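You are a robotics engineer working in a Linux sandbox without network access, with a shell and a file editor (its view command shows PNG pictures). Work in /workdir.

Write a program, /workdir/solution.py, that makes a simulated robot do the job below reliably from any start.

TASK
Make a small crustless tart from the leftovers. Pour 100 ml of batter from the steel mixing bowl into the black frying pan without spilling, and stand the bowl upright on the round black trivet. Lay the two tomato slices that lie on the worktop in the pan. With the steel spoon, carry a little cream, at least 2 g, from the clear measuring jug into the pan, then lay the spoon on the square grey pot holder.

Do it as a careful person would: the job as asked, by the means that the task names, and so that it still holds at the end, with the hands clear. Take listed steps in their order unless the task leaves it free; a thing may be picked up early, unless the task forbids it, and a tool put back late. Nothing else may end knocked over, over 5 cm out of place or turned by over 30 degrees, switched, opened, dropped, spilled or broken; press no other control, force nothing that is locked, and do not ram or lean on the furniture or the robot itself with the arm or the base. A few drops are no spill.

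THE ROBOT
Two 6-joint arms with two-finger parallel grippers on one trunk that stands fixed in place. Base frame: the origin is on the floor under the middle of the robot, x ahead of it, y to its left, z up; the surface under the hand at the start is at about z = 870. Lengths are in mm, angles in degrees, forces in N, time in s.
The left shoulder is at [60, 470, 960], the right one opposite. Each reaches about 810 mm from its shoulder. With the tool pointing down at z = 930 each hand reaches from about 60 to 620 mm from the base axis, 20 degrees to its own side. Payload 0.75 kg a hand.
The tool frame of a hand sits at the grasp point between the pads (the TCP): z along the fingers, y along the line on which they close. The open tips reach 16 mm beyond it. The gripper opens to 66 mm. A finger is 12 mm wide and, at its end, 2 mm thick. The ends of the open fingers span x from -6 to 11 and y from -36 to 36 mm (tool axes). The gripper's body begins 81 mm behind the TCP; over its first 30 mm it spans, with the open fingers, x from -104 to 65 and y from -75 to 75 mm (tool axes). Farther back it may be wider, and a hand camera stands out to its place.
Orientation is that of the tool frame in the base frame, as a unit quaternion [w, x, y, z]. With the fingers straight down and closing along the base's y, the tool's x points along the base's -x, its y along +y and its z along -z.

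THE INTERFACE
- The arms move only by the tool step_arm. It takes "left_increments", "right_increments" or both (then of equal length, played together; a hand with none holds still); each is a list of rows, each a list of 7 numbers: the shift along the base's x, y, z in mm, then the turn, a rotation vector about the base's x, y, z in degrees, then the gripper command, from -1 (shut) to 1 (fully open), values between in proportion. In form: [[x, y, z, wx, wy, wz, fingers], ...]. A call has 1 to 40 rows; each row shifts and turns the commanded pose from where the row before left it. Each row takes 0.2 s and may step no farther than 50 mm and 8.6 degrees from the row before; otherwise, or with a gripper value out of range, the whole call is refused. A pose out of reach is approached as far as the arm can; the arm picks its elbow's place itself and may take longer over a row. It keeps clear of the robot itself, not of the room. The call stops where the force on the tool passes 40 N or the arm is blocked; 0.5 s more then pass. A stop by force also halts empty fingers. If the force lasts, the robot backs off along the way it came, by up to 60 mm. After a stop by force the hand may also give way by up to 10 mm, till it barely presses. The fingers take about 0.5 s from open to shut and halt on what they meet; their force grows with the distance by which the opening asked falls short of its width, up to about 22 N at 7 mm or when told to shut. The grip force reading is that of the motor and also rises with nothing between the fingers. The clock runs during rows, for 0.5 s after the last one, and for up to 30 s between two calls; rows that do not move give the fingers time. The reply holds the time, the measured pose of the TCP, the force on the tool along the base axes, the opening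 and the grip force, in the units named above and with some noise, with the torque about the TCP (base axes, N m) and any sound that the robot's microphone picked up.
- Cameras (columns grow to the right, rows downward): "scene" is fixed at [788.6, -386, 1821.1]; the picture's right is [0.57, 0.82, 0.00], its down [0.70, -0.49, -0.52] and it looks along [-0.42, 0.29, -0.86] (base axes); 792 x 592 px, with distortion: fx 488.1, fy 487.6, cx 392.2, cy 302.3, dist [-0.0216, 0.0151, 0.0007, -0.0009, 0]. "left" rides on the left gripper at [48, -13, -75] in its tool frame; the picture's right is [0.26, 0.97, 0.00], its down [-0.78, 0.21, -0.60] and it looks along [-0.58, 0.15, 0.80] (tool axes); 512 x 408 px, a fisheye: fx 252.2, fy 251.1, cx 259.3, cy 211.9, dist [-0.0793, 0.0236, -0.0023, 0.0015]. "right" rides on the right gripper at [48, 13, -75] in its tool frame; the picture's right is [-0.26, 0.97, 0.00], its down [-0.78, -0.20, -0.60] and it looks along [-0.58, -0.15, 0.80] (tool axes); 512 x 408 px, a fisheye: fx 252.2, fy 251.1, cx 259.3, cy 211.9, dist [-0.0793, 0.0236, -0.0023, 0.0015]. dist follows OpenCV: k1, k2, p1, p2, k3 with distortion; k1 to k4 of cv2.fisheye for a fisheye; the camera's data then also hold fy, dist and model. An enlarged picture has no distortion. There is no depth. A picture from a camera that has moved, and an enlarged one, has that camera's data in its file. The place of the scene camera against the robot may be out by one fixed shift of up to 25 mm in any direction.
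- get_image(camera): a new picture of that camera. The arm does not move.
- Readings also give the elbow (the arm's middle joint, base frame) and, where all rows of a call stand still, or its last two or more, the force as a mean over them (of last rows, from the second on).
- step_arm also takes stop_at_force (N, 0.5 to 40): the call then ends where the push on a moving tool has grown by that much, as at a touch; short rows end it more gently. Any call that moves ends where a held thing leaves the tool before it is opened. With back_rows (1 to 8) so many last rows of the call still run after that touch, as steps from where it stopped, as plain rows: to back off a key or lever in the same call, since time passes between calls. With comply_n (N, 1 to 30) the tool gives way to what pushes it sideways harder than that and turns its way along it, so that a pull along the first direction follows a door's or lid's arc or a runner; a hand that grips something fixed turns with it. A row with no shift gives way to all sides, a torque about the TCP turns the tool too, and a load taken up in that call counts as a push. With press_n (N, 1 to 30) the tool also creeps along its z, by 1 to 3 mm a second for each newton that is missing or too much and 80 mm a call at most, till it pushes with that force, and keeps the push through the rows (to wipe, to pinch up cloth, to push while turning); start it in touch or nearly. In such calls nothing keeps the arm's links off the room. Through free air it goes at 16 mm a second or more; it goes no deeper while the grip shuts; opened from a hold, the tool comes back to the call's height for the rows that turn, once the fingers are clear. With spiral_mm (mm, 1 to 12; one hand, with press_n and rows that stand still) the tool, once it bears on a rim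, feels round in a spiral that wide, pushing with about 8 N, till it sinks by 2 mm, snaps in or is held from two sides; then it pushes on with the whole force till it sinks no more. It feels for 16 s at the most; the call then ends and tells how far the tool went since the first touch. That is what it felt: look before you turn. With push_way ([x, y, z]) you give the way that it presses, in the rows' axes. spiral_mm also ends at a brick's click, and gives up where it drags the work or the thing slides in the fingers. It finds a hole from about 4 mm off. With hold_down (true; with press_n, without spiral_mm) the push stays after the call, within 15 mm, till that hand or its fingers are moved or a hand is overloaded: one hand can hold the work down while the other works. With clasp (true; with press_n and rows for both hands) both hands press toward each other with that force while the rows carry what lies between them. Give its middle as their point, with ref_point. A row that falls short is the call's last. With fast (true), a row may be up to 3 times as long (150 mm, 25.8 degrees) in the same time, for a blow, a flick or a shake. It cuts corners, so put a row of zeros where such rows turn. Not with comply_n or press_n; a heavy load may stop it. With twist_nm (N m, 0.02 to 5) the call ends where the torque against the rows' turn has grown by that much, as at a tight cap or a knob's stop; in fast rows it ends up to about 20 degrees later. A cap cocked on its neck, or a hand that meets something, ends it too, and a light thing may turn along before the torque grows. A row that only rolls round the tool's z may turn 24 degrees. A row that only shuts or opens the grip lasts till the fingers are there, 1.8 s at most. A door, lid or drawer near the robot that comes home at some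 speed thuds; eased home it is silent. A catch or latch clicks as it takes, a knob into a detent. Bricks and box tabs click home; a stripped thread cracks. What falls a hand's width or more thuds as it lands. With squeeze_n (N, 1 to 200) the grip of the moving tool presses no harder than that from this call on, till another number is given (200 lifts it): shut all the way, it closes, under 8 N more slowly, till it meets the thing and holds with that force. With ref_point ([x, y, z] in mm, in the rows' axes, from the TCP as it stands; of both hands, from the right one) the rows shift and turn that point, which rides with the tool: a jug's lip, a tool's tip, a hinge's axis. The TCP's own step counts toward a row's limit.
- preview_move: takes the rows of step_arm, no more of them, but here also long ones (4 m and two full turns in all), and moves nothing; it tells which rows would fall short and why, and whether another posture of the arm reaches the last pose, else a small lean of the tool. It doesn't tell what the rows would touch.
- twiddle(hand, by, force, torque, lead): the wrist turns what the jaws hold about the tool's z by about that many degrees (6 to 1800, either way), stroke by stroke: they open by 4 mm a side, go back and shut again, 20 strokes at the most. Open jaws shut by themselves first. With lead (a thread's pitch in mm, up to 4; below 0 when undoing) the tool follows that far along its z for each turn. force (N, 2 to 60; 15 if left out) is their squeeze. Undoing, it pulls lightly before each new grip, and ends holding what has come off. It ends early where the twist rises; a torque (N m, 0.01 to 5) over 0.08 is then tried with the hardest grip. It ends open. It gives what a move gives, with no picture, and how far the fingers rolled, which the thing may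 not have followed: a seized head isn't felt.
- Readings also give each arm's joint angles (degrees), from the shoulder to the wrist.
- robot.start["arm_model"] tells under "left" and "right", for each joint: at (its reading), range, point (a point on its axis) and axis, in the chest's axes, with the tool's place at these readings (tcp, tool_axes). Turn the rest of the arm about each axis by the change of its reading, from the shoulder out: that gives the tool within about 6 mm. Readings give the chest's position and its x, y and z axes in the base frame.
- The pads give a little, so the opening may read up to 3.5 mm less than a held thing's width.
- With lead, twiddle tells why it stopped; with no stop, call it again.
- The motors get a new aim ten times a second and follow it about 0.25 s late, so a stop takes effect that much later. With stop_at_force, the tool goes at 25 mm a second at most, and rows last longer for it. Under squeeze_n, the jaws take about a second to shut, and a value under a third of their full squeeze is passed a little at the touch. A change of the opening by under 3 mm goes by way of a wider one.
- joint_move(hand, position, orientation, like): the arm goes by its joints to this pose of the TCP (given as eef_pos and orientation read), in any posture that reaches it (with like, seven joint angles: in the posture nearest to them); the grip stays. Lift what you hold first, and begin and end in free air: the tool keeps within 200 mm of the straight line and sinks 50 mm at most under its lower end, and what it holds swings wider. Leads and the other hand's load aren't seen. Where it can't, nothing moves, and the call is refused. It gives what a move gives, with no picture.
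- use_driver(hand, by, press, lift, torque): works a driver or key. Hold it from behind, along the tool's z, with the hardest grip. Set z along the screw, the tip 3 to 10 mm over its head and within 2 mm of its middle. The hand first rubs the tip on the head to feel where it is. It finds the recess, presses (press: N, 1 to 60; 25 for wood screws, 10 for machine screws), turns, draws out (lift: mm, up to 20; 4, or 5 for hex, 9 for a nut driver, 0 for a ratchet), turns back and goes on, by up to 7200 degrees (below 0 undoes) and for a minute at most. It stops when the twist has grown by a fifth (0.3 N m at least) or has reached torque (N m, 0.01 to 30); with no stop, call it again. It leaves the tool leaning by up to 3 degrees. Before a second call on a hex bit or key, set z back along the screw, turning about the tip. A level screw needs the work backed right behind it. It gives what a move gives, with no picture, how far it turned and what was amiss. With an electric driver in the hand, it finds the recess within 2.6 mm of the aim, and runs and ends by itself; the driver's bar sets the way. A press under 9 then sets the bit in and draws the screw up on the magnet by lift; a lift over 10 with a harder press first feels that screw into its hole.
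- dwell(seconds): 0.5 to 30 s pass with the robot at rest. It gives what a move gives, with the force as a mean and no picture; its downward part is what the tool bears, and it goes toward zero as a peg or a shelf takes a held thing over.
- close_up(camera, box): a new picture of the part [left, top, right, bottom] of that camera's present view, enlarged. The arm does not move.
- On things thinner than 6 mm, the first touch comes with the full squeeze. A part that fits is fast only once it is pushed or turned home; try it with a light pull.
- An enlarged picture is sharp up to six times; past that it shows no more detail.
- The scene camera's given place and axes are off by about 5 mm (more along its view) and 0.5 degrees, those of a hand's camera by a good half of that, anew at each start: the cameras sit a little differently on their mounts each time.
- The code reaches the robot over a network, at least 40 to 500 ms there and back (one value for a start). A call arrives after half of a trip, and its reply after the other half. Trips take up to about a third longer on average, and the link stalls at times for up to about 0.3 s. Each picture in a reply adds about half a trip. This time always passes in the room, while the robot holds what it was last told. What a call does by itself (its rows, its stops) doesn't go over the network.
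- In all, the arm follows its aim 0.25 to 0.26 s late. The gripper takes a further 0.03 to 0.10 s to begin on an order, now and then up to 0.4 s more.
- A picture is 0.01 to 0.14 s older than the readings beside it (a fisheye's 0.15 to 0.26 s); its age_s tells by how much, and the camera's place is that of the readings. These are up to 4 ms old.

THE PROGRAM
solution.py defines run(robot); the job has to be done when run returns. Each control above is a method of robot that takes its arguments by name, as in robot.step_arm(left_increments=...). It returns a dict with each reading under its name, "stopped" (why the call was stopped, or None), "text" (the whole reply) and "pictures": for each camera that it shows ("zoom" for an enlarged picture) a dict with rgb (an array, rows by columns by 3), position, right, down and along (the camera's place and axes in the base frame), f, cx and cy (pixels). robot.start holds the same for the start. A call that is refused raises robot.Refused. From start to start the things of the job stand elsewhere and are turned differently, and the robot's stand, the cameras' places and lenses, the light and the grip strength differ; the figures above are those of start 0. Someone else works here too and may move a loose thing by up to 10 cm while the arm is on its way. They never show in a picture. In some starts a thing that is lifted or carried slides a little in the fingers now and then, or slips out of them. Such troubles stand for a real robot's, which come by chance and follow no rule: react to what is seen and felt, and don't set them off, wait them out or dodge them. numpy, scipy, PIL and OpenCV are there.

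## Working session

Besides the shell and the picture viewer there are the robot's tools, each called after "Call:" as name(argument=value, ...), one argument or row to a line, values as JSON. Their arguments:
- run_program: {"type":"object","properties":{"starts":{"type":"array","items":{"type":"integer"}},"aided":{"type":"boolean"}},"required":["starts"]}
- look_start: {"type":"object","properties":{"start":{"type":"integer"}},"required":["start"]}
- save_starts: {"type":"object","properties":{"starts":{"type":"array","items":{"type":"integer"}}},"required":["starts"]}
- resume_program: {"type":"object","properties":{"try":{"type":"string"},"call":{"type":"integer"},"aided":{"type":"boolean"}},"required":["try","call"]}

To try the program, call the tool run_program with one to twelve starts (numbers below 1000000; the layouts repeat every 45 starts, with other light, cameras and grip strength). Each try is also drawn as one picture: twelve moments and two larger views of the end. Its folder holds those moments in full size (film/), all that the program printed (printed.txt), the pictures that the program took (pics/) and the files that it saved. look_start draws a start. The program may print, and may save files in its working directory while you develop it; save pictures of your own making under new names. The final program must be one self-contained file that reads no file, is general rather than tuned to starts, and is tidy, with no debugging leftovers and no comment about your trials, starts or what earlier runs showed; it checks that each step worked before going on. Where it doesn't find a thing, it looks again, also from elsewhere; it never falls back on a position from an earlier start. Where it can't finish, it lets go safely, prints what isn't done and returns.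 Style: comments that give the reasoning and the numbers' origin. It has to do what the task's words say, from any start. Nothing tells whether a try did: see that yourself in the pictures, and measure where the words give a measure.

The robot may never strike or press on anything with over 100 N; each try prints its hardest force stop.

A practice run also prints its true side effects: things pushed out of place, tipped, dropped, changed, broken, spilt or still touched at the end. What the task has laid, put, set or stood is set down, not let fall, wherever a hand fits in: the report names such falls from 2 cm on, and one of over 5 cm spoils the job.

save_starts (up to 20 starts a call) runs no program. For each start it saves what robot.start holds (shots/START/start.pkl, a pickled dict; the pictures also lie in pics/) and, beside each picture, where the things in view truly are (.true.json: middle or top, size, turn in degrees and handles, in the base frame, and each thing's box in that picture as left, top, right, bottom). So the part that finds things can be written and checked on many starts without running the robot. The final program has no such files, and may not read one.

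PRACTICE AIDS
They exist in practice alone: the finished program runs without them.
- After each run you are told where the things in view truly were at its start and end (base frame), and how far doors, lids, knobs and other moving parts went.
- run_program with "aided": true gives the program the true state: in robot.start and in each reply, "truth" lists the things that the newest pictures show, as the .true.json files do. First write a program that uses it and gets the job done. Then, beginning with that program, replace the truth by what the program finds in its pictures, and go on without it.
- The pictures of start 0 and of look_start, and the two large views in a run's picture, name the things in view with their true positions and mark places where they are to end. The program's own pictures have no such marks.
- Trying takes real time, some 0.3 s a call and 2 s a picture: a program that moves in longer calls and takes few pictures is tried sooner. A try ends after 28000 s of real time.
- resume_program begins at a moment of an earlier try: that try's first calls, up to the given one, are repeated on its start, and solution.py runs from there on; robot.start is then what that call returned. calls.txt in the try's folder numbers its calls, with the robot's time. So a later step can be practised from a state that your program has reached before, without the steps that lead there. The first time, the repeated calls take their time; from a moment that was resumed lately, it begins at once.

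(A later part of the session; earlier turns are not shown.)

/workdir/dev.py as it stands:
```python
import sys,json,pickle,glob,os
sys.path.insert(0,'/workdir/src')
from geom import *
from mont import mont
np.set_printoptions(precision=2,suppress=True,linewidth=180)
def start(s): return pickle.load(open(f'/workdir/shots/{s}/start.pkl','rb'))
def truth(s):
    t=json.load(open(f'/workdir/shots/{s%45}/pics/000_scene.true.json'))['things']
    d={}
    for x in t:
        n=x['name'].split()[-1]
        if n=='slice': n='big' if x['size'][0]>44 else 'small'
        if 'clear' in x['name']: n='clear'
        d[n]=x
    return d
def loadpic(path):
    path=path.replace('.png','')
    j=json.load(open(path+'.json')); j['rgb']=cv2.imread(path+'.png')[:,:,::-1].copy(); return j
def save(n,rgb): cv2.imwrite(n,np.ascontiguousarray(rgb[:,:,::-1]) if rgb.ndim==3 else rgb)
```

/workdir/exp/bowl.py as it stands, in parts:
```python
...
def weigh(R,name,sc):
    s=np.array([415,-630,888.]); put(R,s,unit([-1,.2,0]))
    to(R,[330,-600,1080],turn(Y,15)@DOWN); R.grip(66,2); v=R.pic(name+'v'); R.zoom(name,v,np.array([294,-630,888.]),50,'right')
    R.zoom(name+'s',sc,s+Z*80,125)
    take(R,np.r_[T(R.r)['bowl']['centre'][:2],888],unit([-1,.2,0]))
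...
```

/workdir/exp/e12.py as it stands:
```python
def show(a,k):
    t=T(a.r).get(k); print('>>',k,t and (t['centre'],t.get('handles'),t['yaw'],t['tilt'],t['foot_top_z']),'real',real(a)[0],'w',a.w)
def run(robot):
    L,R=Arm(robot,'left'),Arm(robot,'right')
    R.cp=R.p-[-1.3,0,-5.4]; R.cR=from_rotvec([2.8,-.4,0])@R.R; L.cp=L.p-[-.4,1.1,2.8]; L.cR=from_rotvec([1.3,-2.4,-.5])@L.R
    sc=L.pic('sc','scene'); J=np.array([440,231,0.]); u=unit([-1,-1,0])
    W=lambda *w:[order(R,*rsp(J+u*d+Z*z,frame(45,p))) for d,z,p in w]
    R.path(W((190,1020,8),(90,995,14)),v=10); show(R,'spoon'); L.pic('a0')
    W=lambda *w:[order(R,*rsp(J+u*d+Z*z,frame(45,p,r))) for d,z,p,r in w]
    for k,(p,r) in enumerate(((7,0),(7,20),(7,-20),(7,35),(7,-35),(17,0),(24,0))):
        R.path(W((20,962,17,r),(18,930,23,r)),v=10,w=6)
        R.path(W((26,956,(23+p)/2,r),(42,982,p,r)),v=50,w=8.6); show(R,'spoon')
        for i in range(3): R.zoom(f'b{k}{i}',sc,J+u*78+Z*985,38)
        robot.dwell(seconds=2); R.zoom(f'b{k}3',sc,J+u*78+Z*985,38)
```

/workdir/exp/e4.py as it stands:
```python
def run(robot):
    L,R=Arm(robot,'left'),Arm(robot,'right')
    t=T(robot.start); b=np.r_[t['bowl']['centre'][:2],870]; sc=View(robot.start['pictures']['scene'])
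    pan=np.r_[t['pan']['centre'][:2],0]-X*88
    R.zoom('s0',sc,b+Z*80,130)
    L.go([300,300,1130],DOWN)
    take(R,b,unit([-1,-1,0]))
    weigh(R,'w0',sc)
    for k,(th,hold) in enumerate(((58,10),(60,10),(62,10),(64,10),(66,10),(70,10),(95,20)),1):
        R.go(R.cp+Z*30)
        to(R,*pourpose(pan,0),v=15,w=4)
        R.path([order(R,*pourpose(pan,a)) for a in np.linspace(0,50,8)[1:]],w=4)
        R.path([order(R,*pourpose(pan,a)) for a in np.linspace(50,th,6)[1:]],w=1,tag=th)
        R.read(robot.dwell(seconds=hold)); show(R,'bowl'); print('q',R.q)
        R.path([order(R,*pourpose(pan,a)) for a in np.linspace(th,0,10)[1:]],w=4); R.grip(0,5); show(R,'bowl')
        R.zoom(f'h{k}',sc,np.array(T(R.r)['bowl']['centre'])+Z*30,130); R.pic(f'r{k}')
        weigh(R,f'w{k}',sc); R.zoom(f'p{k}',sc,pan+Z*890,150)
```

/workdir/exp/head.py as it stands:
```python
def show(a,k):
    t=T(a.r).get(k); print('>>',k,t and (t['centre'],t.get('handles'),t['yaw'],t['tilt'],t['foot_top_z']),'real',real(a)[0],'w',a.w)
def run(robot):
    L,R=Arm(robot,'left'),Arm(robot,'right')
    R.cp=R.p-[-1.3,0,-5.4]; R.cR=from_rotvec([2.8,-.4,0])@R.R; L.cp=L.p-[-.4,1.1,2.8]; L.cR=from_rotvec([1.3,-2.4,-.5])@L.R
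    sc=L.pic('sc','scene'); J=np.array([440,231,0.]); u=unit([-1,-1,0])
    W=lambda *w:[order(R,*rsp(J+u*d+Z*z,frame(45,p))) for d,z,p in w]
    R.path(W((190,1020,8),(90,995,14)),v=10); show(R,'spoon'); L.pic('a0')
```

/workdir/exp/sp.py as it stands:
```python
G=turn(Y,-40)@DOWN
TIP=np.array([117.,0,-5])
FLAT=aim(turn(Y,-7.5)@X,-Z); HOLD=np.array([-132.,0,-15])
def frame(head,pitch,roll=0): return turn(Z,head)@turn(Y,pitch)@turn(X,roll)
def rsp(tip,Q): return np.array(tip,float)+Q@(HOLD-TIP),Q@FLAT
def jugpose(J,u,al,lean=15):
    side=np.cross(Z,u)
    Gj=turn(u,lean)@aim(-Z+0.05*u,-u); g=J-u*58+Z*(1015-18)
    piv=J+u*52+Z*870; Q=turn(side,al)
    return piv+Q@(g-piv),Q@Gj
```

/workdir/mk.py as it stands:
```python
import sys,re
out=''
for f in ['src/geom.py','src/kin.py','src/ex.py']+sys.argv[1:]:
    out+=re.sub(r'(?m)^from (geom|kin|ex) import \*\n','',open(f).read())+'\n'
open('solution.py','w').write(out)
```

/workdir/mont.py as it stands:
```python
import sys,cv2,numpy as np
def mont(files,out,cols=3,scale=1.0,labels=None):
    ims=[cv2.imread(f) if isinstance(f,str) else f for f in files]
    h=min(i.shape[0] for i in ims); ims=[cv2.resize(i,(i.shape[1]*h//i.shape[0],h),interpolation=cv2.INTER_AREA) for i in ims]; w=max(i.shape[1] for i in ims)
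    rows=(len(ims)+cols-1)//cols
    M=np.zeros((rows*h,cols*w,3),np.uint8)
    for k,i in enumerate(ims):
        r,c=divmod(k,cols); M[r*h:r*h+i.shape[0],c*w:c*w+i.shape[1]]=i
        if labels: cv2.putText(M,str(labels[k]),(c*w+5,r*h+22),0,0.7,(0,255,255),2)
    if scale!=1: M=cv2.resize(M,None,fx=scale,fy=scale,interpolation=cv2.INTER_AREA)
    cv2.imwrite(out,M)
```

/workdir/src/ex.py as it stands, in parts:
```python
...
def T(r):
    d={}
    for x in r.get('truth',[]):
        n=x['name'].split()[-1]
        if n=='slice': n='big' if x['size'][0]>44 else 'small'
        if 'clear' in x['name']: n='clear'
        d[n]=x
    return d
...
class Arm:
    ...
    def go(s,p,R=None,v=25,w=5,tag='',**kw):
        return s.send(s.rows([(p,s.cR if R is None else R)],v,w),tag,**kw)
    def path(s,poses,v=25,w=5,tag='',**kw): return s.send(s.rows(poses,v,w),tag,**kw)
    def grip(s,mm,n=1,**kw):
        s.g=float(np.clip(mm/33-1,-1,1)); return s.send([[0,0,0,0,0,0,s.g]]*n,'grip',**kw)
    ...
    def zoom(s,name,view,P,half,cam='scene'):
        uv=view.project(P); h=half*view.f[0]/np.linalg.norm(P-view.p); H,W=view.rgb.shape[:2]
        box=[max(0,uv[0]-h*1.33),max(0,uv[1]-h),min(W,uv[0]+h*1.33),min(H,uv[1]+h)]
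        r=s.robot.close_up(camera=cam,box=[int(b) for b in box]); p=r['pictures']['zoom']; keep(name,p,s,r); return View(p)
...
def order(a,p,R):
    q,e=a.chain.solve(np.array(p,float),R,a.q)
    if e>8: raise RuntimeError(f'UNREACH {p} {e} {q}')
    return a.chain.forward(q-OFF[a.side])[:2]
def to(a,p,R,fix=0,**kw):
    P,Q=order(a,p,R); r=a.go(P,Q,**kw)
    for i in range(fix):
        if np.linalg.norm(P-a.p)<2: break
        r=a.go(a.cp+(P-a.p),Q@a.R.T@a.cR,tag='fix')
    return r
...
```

View /workdir/v/a.png

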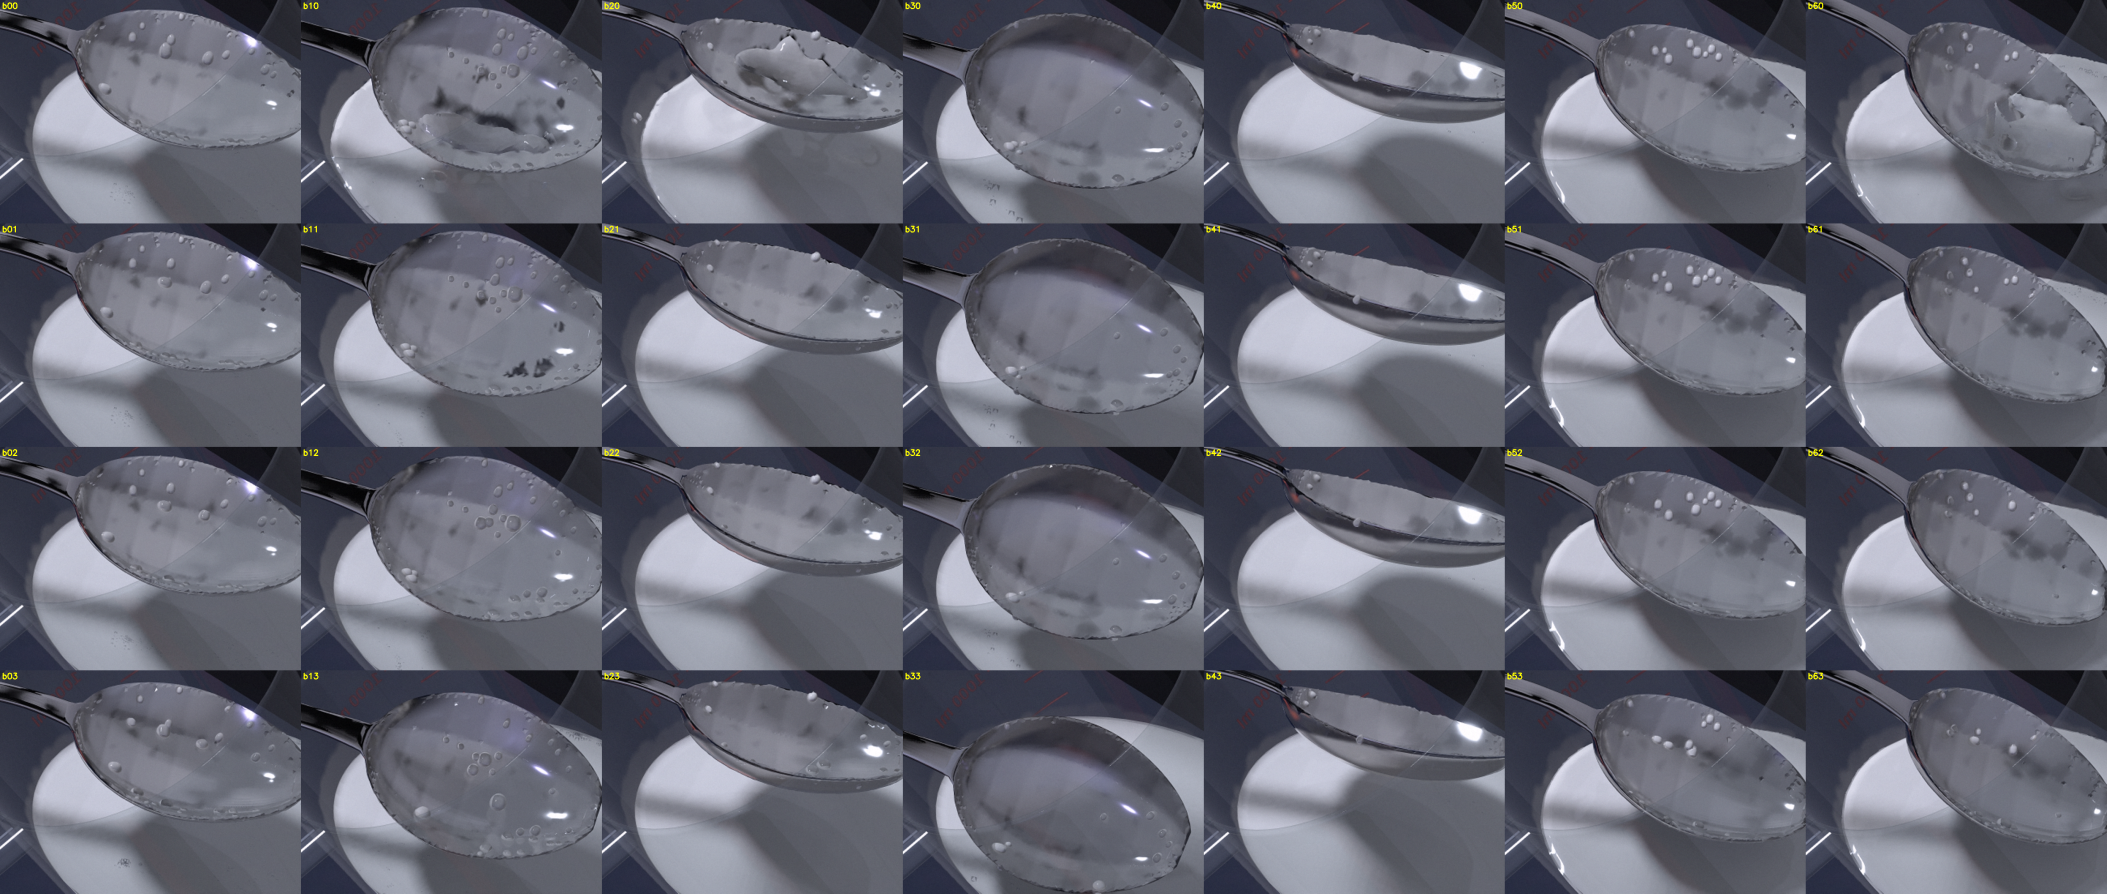

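```bash
cd /workdir && ls runs/009_start30 runs/008_start30 runs/007_start30 | grep png | tr '\n' ' '; ls runs/009_start30/film; python -c "
from dev import *
F=sorted(glob.glob('runs/009_start30/film/*.png'))
ims=[cv2.imread(f) for f in F]; h,w=ims[0].shape[:2]
mont([cv2.resize(i[170:300,290:450],None,fx=2.5,fy=2.5) for i in ims],'v/a.png',4,1,[f[-10:] for f in F])"; grep -n 'for\|pour' exp/e4.py | head
```

```text
film.png l0.png l20.png l35.png l45.png l50.png l53.png l56.png l59.png l62.png r1.png r3.png s0.png s1.png s2.png s3.png s4.png w0.png w0t.png w0tz.png w0v.png w1.png w1t.png w1tz.png w1v.png film.png l0.png l20.png l35.png l45.png l50.png l53.png l56.png l59.png l62.png r1.png r3.png s0.png s1.png s2.png s3.png s4.png w0.png w0t.png w0tz.png w0v.png w1.png w1t.png w1tz.png w1v.png film.png h1.png h2.png h3.png h4.png h5.png h6.png h7.png p1.png p2.png p3.png p4.png p5.png p6.png p7.png r1.png r2.png r3.png r4.png r5.png r6.png r7.png s0.png w0.png w0s.png w0v.png w1.png w1s.png w1v.png w2.png w2s.png w2v.png w3.png w3s.png w3v.png w4.png w4s.png w4v.png w5.png w5s.png w5v.png w6.png w6s.png w6v.png w7.png w7s.png w7v.png 00_0s.png
01_24s.png
02_50s.png
03_80s.png
04_109s.png
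05_144s.png
06_202s.png
07_259s.png
08_325s.png
09_399s.png
10_497s.png
11_601s.png
9:    for k,(th,hold) in enumerate(((58,10),(60,10),(62,10),(64,10),(66,10),(70,10),(95,20)),1):
11:        to(R,*pourpose(pan,0),v=15,w=4)
12:        R.path([order(R,*pourpose(pan,a)) for a in np.linspace(0,50,8)[1:]],w=4)
13:        R.path([order(R,*pourpose(pan,a)) for a in np.linspace(50,th,6)[1:]],w=1,tag=th)
15:        R.path([order(R,*pourpose(pan,a)) for a in np.linspace(th,0,10)[1:]],w=4); R.grip(0,5); show(R,'bowl')
```

View /workdir/v/a.png

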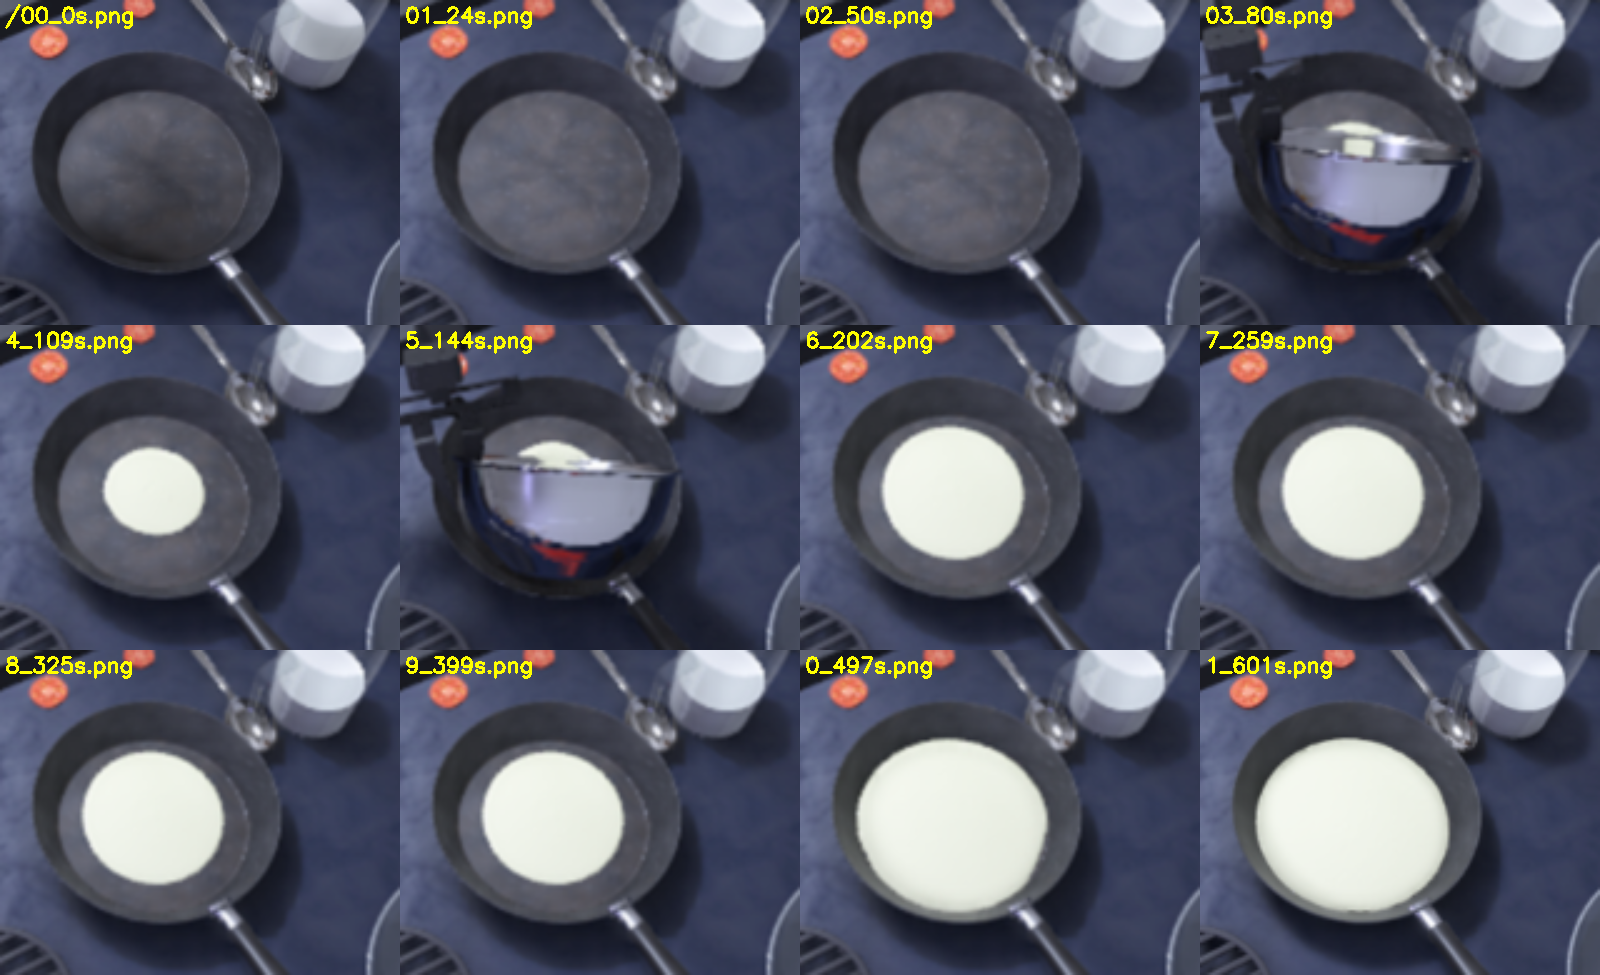

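```bash
cd /workdir && cat > exp/weigh.py <<'EOF'
    R.path(W((200,1012,0),(200,1100,5)),v=20,w=5)
    R.path([order(R,*rsp(t,frame(h,p))) for t,h,p in (([480,-100,1100],10,5),([560,-400,1100],-35,5),([410,-690,1100],-75,5),([410,-690,960],-75,20))],v=30,w=5)
    to(R,*rsp([410,-690,896],frame(-75,27)),fix=1,v=8); show(R,'spoon'); R.zoom('w0',sc,np.array([380,-630,890.]),130)
    R.grip(10); R.grip(25); R.grip(45); R.go(R.cp-R.R[:,2]*50,v=5); R.go(R.cp+Z*150); robot.dwell(seconds=3); show(R,'spoon')
    R.zoom('w1',sc,np.array([380,-630,890.]),130); R.zoom('w2',sc,np.array([294,-630,890.]),50)
EOF
cat exp/head.py exp/weigh.py > exp/e12.py; python mk.py exp/sp.py exp/e12.py
```

```text
(no output)
```

Call:
resume_program(
  try="017_start30",
  call=51,
  aided=true,
)

```text
start 30: the program ran to its end; ended at 101 s after 16 calls; force stops 0; side effects: cream jug tipped; cream jug was pushed out of place; cream jug is still touched; picture: runs/024_start30/film.png
truly, at the start (base frame, mm): steel mixing bowl middle [338.0, -319.0, 922.0], turned 76.0 degrees; frying pan middle [578.0, -30.0, 913.0], turned 0.0 degrees; trivet middle [600.0, -290.0, 879.0], turned -90.0 degrees; tomato slice middle [269.0, -51.0, 873.0], turned -28.0 degrees; tomato slice middle [273.0, 80.0, 873.0], turned 45.0 degrees; steel spoon middle [344.0, 146.0, 881.0], turned -1.0 degrees; measuring jug middle [440.0, 216.0, 942.0], turned -90.0 degrees; pot holder middle [370.0, 448.0, 876.0], turned -41.0 degrees
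truly, at the end (base frame, mm): steel mixing bowl middle [334.0, -286.0, 922.0], turned 72.0 degrees; frying pan middle [578.0, -30.0, 913.0], turned 0.0 degrees; trivet middle [600.0, -290.0, 879.0], turned -90.0 degrees; tomato slice middle [269.0, -51.0, 873.0], turned -28.0 degrees; tomato slice middle [273.0, 80.0, 873.0], turned 45.0 degrees; steel spoon middle [366.0, -569.0, 892.0], turned -75.0 degrees; measuring jug middle [398.0, 176.0, 956.0], turned -82.0 degrees; pot holder middle [370.0, 448.0, 876.0], turned -41.0 degrees; kitchen scale middle [380.0, -630.0, 879.0], turned -90.0 degrees; kitchen scale tare button middle [294.0, -685.0, 889.0], slid to -0.0 (shut 0.0, open 2.0); whisk middle [655.0, -435.0, 897.0], turned 2.0 degrees; clear plastic bowl middle [635.0, -575.0, 906.0], turned -90.0 degrees
truly, parts that move: kitchen scale tare button slides from 0 (shut) to 2 (open) mm: -0 at the start, -0 to -0 on the way, -0 at the end
```

```bash
cd /workdir && cp exp/head.py exp/e12.py && cat >> exp/e12.py <<'EOF'
    R.path(W((20,962,17),(18,930,23)),v=6,w=2); robot.dwell(seconds=2)
    R.path(W((35,988,7)),v=50,w=16.5/5)
    R.path(W((55,1000,2)),v=4,w=2)
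EOF
cat exp/weigh.py >> exp/e12.py; python mk.py exp/sp.py exp/e12.py
```

```text
(no output)
```

Call:
resume_program(
  try="017_start30",
  call=51,
  aided=true,
)

```text
start 30: the program ran to its end; ended at 111 s after 20 calls; force stops 0; side effects: cream jug tipped; cream jug was pushed out of place; cream jug is still touched; picture: runs/025_start30/film.png
truly, at the start (base frame, mm): steel mixing bowl middle [338.0, -319.0, 922.0], turned 76.0 degrees; frying pan middle [578.0, -30.0, 913.0], turned 0.0 degrees; trivet middle [600.0, -290.0, 879.0], turned -90.0 degrees; tomato slice middle [269.0, -51.0, 873.0], turned -28.0 degrees; tomato slice middle [273.0, 80.0, 873.0], turned 45.0 degrees; steel spoon middle [344.0, 146.0, 881.0], turned -1.0 degrees; measuring jug middle [440.0, 216.0, 942.0], turned -90.0 degrees; pot holder middle [370.0, 448.0, 876.0], turned -41.0 degrees
truly, at the end (base frame, mm): steel mixing bowl middle [335.0, -286.0, 922.0], turned 72.0 degrees; frying pan middle [578.0, -30.0, 913.0], turned 0.0 degrees; trivet middle [600.0, -290.0, 879.0], turned -90.0 degrees; tomato slice middle [269.0, -51.0, 873.0], turned -28.0 degrees; tomato slice middle [273.0, 80.0, 873.0], turned 45.0 degrees; steel spoon middle [367.0, -570.0, 892.0], turned -77.0 degrees; measuring jug middle [398.0, 176.0, 956.0], turned -82.0 degrees; pot holder middle [370.0, 448.0, 876.0], turned -41.0 degrees; kitchen scale middle [380.0, -630.0, 879.0], turned -90.0 degrees; kitchen scale tare button middle [294.0, -685.0, 889.0], slid to -0.0 (shut 0.0, open 2.0); whisk middle [655.0, -435.0, 897.0], turned 2.0 degrees; clear plastic bowl middle [635.0, -575.0, 906.0], turned -90.0 degrees
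truly, parts that move: kitchen scale tare button slides from 0 (shut) to 2 (open) mm: -0 at the start, -0 to -0 on the way, -0 at the end
```

```bash
cd /workdir && python -c "
from dev import *
mont([f'runs/{r}_start30/w{k}.png' for r in ('024','025') for k in range(3)],'v/a.png',3,0.7)"
```

```text
(no output)
```

View /workdir/v/a.png

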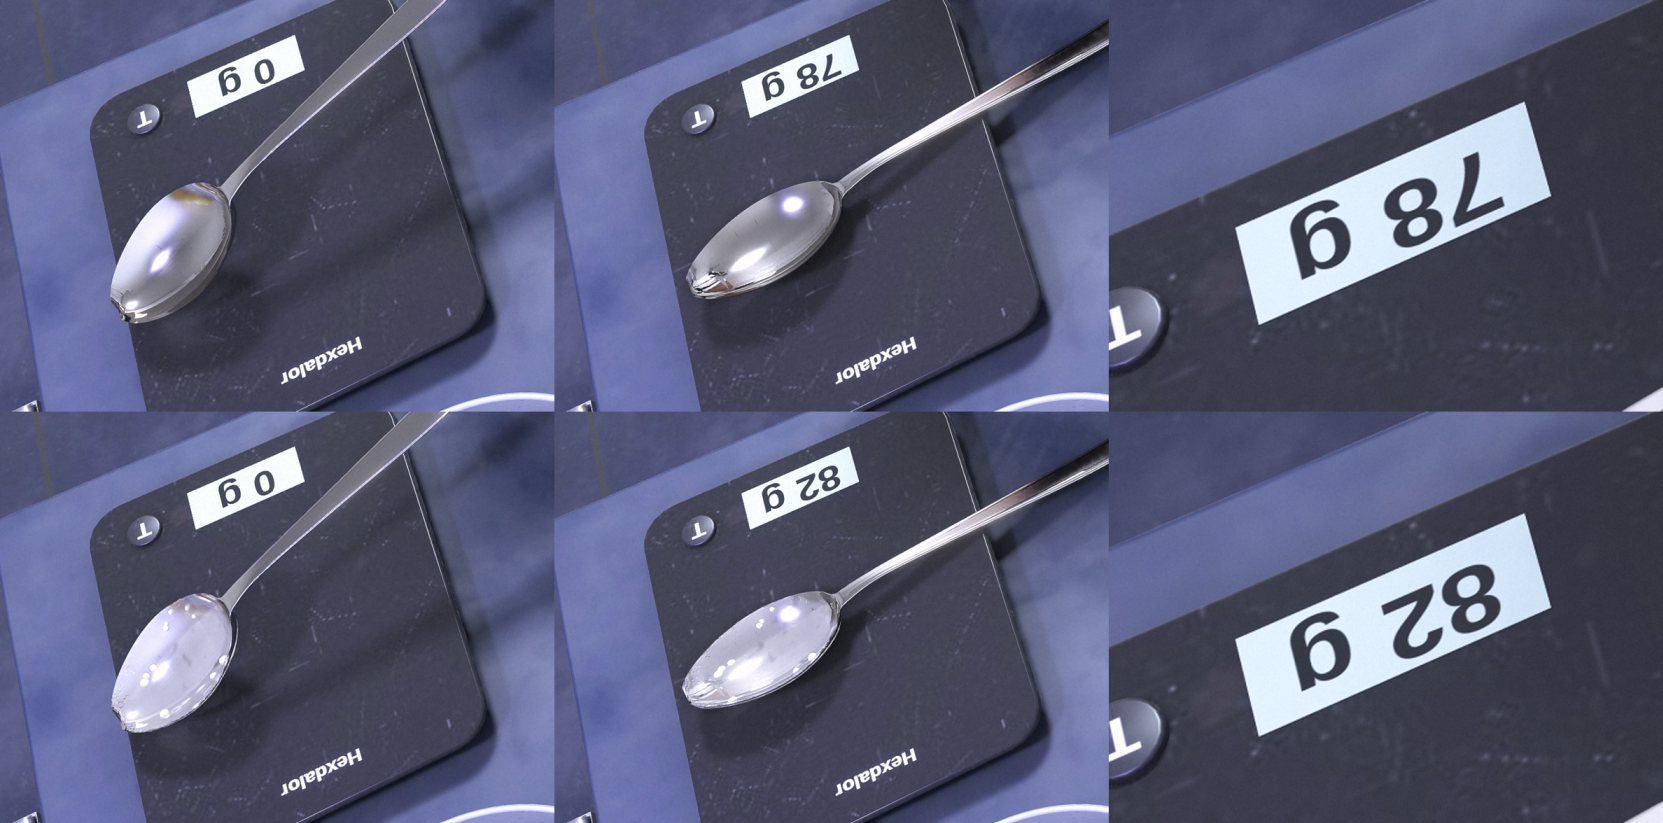

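```bash
cd /workdir
cp exp/head.py exp/e12.py && cat >> exp/e12.py <<'EOF'
    R.path(W((20,962,17),(18,930,23)),v=6,w=2); robot.dwell(seconds=2)
    R.path(W((35,988,7)),v=50,w=16.5/5)
    R.path(W((55,1000,2)),v=4,w=2)
    R.path(W((200,1012,0),),v=8)
    P=np.array([490,-60,0.])
    to(R,*rsp(P+[-150,10,1000],frame(25,0)),v=10,w=2)
    to(R,*rsp(P+[20,10,1000],frame(25,0)),v=10,w=2)
    to(R,*rsp(P+[20,10,920],frame(25,25)),v=10,w=3)
    to(R,*rsp(P+[20,10,905],frame(25,60)),v=15,w=5); robot.dwell(seconds=5); R.zoom('a6',sc,P+Z*900,100); show(R,'spoon')
    to(R,*rsp(P+[-150,10,1000],frame(25,0)),v=20,w=6)
EOF
cat exp/weigh.py >> exp/e12.py; python mk.py exp/sp.py exp/e12.py
```

```text
(no output)
```

Call:
resume_program(
  try="017_start30",
  call=51,
  aided=true,
)

```text
start 30: the program ran to its end; ended at 137 s after 28 calls; force stops 0; side effects: cream jug tipped; cream jug was pushed out of place; cream jug is still touched; picture: runs/026_start30/film.png
truly, at the start (base frame, mm): steel mixing bowl middle [338.0, -319.0, 922.0], turned 76.0 degrees; frying pan middle [578.0, -30.0, 913.0], turned 0.0 degrees; trivet middle [600.0, -290.0, 879.0], turned -90.0 degrees; tomato slice middle [269.0, -51.0, 873.0], turned -28.0 degrees; tomato slice middle [273.0, 80.0, 873.0], turned 45.0 degrees; steel spoon middle [344.0, 146.0, 881.0], turned -1.0 degrees; measuring jug middle [440.0, 216.0, 942.0], turned -90.0 degrees; pot holder middle [370.0, 448.0, 876.0], turned -41.0 degrees
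truly, at the end (base frame, mm): steel mixing bowl middle [334.0, -279.0, 922.0], turned 70.0 degrees; frying pan middle [578.0, -30.0, 913.0], turned 0.0 degrees; trivet middle [600.0, -290.0, 879.0], turned -90.0 degrees; tomato slice middle [269.0, -51.0, 873.0], turned -28.0 degrees; tomato slice middle [273.0, 80.0, 873.0], turned 45.0 degrees; steel spoon middle [369.0, -569.0, 891.0], turned -77.0 degrees; measuring jug middle [398.0, 176.0, 956.0], turned -82.0 degrees; pot holder middle [370.0, 448.0, 876.0], turned -41.0 degrees; kitchen scale middle [380.0, -630.0, 879.0], turned -90.0 degrees; kitchen scale tare button middle [294.0, -685.0, 889.0], slid to -0.0 (shut 0.0, open 2.0); whisk middle [655.0, -435.0, 897.0], turned 2.0 degrees; clear plastic bowl middle [635.0, -575.0, 906.0], turned -90.0 degrees
truly, parts that move: kitchen scale tare button slides from 0 (shut) to 2 (open) mm: -0 at the start, -0 to -0 on the way, -0 at the end
```

```bash
cd /workdir && grep -v "R.path(W((190" exp/head.py > exp/head2.py && cat >> exp/head2.py <<'EOF'
    L.path([order(L,*jugpose(J,u,a)) for a in range(35,-1,-5)],v=6,w=2); L.go(L.cp-Z*10,v=3)
    L.grip(12); L.grip(40); L.go(L.cp-L.R[:,2]*90,v=10); show(L,'jug'); j=T(L.r)['jug']; J=np.r_[j['centre'][:2],0]+[0,15,0]
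    L.go(L.cp+[-50,170,0])
EOF
cp exp/head2.py exp/e12.py && cat >> exp/e12.py <<'EOF'
    R.path(W((150,1060,10),(-25,1040,50),(-30,990,52),(-30,940,54),(-30,890,56)),v=10,w=4); show(R,'spoon'); show(R,'jug'); robot.dwell(seconds=1); R.zoom('a6',sc,J+Z*950,100)
    R.path(W((-36,920,47),(-38,940,41),(-38,970,31),(-38,1000,18),(-35,1040,3),(-30,1055,0)),v=10,w=4); show(R,'jug')
    R.path(W((200,1055,0),),v=15)
EOF
cat exp/weigh.py >> exp/e12.py; python mk.py exp/sp.py exp/e12.py
```

```text
(no output)
```

Call:
resume_program(
  try="017_start30",
  call=51,
  aided=true,
)

```text
start 30: the program crashed; ended at 86 s after 7 calls; force stops 0; side effects: spoon is still touched; picture: runs/027_start30/film.png
truly, at the start (base frame, mm): steel mixing bowl middle [338.0, -319.0, 922.0], turned 76.0 degrees; frying pan middle [578.0, -30.0, 913.0], turned 0.0 degrees; trivet middle [600.0, -290.0, 879.0], turned -90.0 degrees; tomato slice middle [269.0, -51.0, 873.0], turned -28.0 degrees; tomato slice middle [273.0, 80.0, 873.0], turned 45.0 degrees; steel spoon middle [344.0, 146.0, 881.0], turned -1.0 degrees; measuring jug middle [440.0, 216.0, 942.0], turned -90.0 degrees; pot holder middle [370.0, 448.0, 876.0], turned -41.0 degrees
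truly, at the end (base frame, mm): steel mixing bowl middle [338.0, -319.0, 922.0], turned 76.0 degrees; frying pan middle [578.0, -30.0, 913.0], turned 0.0 degrees; trivet middle [600.0, -290.0, 879.0], turned -90.0 degrees; tomato slice middle [269.0, -51.0, 873.0], turned -28.0 degrees; tomato slice middle [273.0, 80.0, 873.0], turned 45.0 degrees; steel spoon middle [185.0, -17.0, 1040.0], turned 45.0 degrees; measuring jug middle [447.0, 223.0, 942.0], turned -87.0 degrees; pot holder middle [370.0, 448.0, 876.0], turned -41.0 degrees; tea towel middle [685.0, 512.0, 873.0], its own corners [[518.0, 626.0, 871.0], [520.0, 621.0, 873.0], [527.0, 622.0, 874.0], [531.0, 622.0, 876.0]], 26% lying open
Traceback (most recent call last):
  File "solution.py", line 182, in run
    R.path(W((150,1060,10),(-25,1040,50),(-30,990,52),(-30,940,54),(-30,890,56)),v=10,w=4); show(R,'spoon'); show(R,'jug'); robot.dwell(seconds=1); R.zoom('a6',sc,J+Z*950,100)
           ~^^^^^^^^^^^^^^^^^^^^^^^^^^^^^^^^^^^^^^^^^^^^^^^^^^^^^^^^^^^^^^^^^^^^
  File "solution.py", line 178, in <lambda>
    W=lambda *w:[order(R,*rsp(J+u*d+Z*z,frame(45,p))) for d,z,p in w]
                 ~~~~~^^^^^^^^^^^^^^^^^^^^^^^^^^^^^^^
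  File "solution.py", line 144, in order
    if e>8: raise RuntimeError(f'UNREACH {p} {e} {q}')
            ^^^^^^^^^^^^^^^^^^^^^^^^^^^^^^^^^^^^^^^^^^
RuntimeError: UNREACH [ 346.1  137.1 1224.3] 463.10880110063897 [ 69.1  69.5  13.  -22.  126.  -92. ]
```

```bash
cd /workdir && grep -h '>>' runs/026*/log.txt runs/027*/log.txt; python -c "
from dev import *
mont([f'runs/{r}_start30/{k}.png' for r in ('026','027') for k in ('a6','w0','w1')],'v/a.png',3,0.6)"
```

```text
>> spoon ([281.0, 76.0, 1025.0], [[255.0, 50.0, 1033.0]], 45.0, 12, [987.0, 1064.0]) real [ 200.5 -9.2 1042.9] w 1.8
>> spoon ([451.0, -78.0, 1015.0], [[431.0, -86.0, 1046.0]], 23.0, 57, [897.0, 1133.0]) real [ 384.6 -104.8 1113.6] w 1.8
>> spoon ([371.0, -587.0, 956.0], [[363.0, -553.0, 971.0]], -77.0, 24, [892.0, 1020.0]) real [ 351. -471.4 999.9] w 1.9
>> spoon ([369.0, -569.0, 891.0], [[360.0, -533.0, 888.0]], -77.0, 5, [869.0, 914.0]) real [ 347.1 -420.3 1151.1] w 45.4
>> jug ([447.0, 223.0, 942.0], [[451.0, 143.0, 950.0]], -87.0, 0, [870.0, 1015.0]) real [ 471.9 293.7 1070. ] w 40.0[ WARN:0@0.325] global loadsave.cpp:275 findDecoder imread_('runs/027_start30/a6.png'): can't open/read file: check file path/integrity
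[ WARN:0@0.325] global loadsave.cpp:275 findDecoder imread_('runs/027_start30/w0.png'): can't open/read file: check file path/integrity
[ WARN:0@0.325] global loadsave.cpp:275 findDecoder imread_('runs/027_start30/w1.png'): can't open/read file: check file path/integrity
Traceback (most recent call last):
  File "<string>", line 3, in <module>
    mont([f'runs/{r}_start30/{k}.png' for r in ('026','027') for k in ('a6','w0','w1')],'v/a.png',3,0.6)
    ~~~~^^^^^^^^^^^^^^^^^^^^^^^^^^^^^^^^^^^^^^^^^^^^^^^^^^^^^^^^^^^^^^^^^^^^^^^^^^^^^^^^^^^^^^^^^^^^^^^^
  File "/workdir/mont.py", line 4, in mont
    h=min(i.shape[0] for i in ims); ims=[cv2.resize(i,(i.shape[1]*h//i.shape[0],h),interpolation=cv2.INTER_AREA) for i in ims]; w=max(i.shape[1] for i in ims)
  File "/workdir/mont.py", line 4, in <genexpr>
    h=min(i.shape[0] for i in ims); ims=[cv2.resize(i,(i.shape[1]*h//i.shape[0],h),interpolation=cv2.INTER_AREA) for i in ims]; w=max(i.shape[1] for i in ims)
          ^^^^^^^
AttributeError: 'NoneType' object has no attribute 'shape'
```

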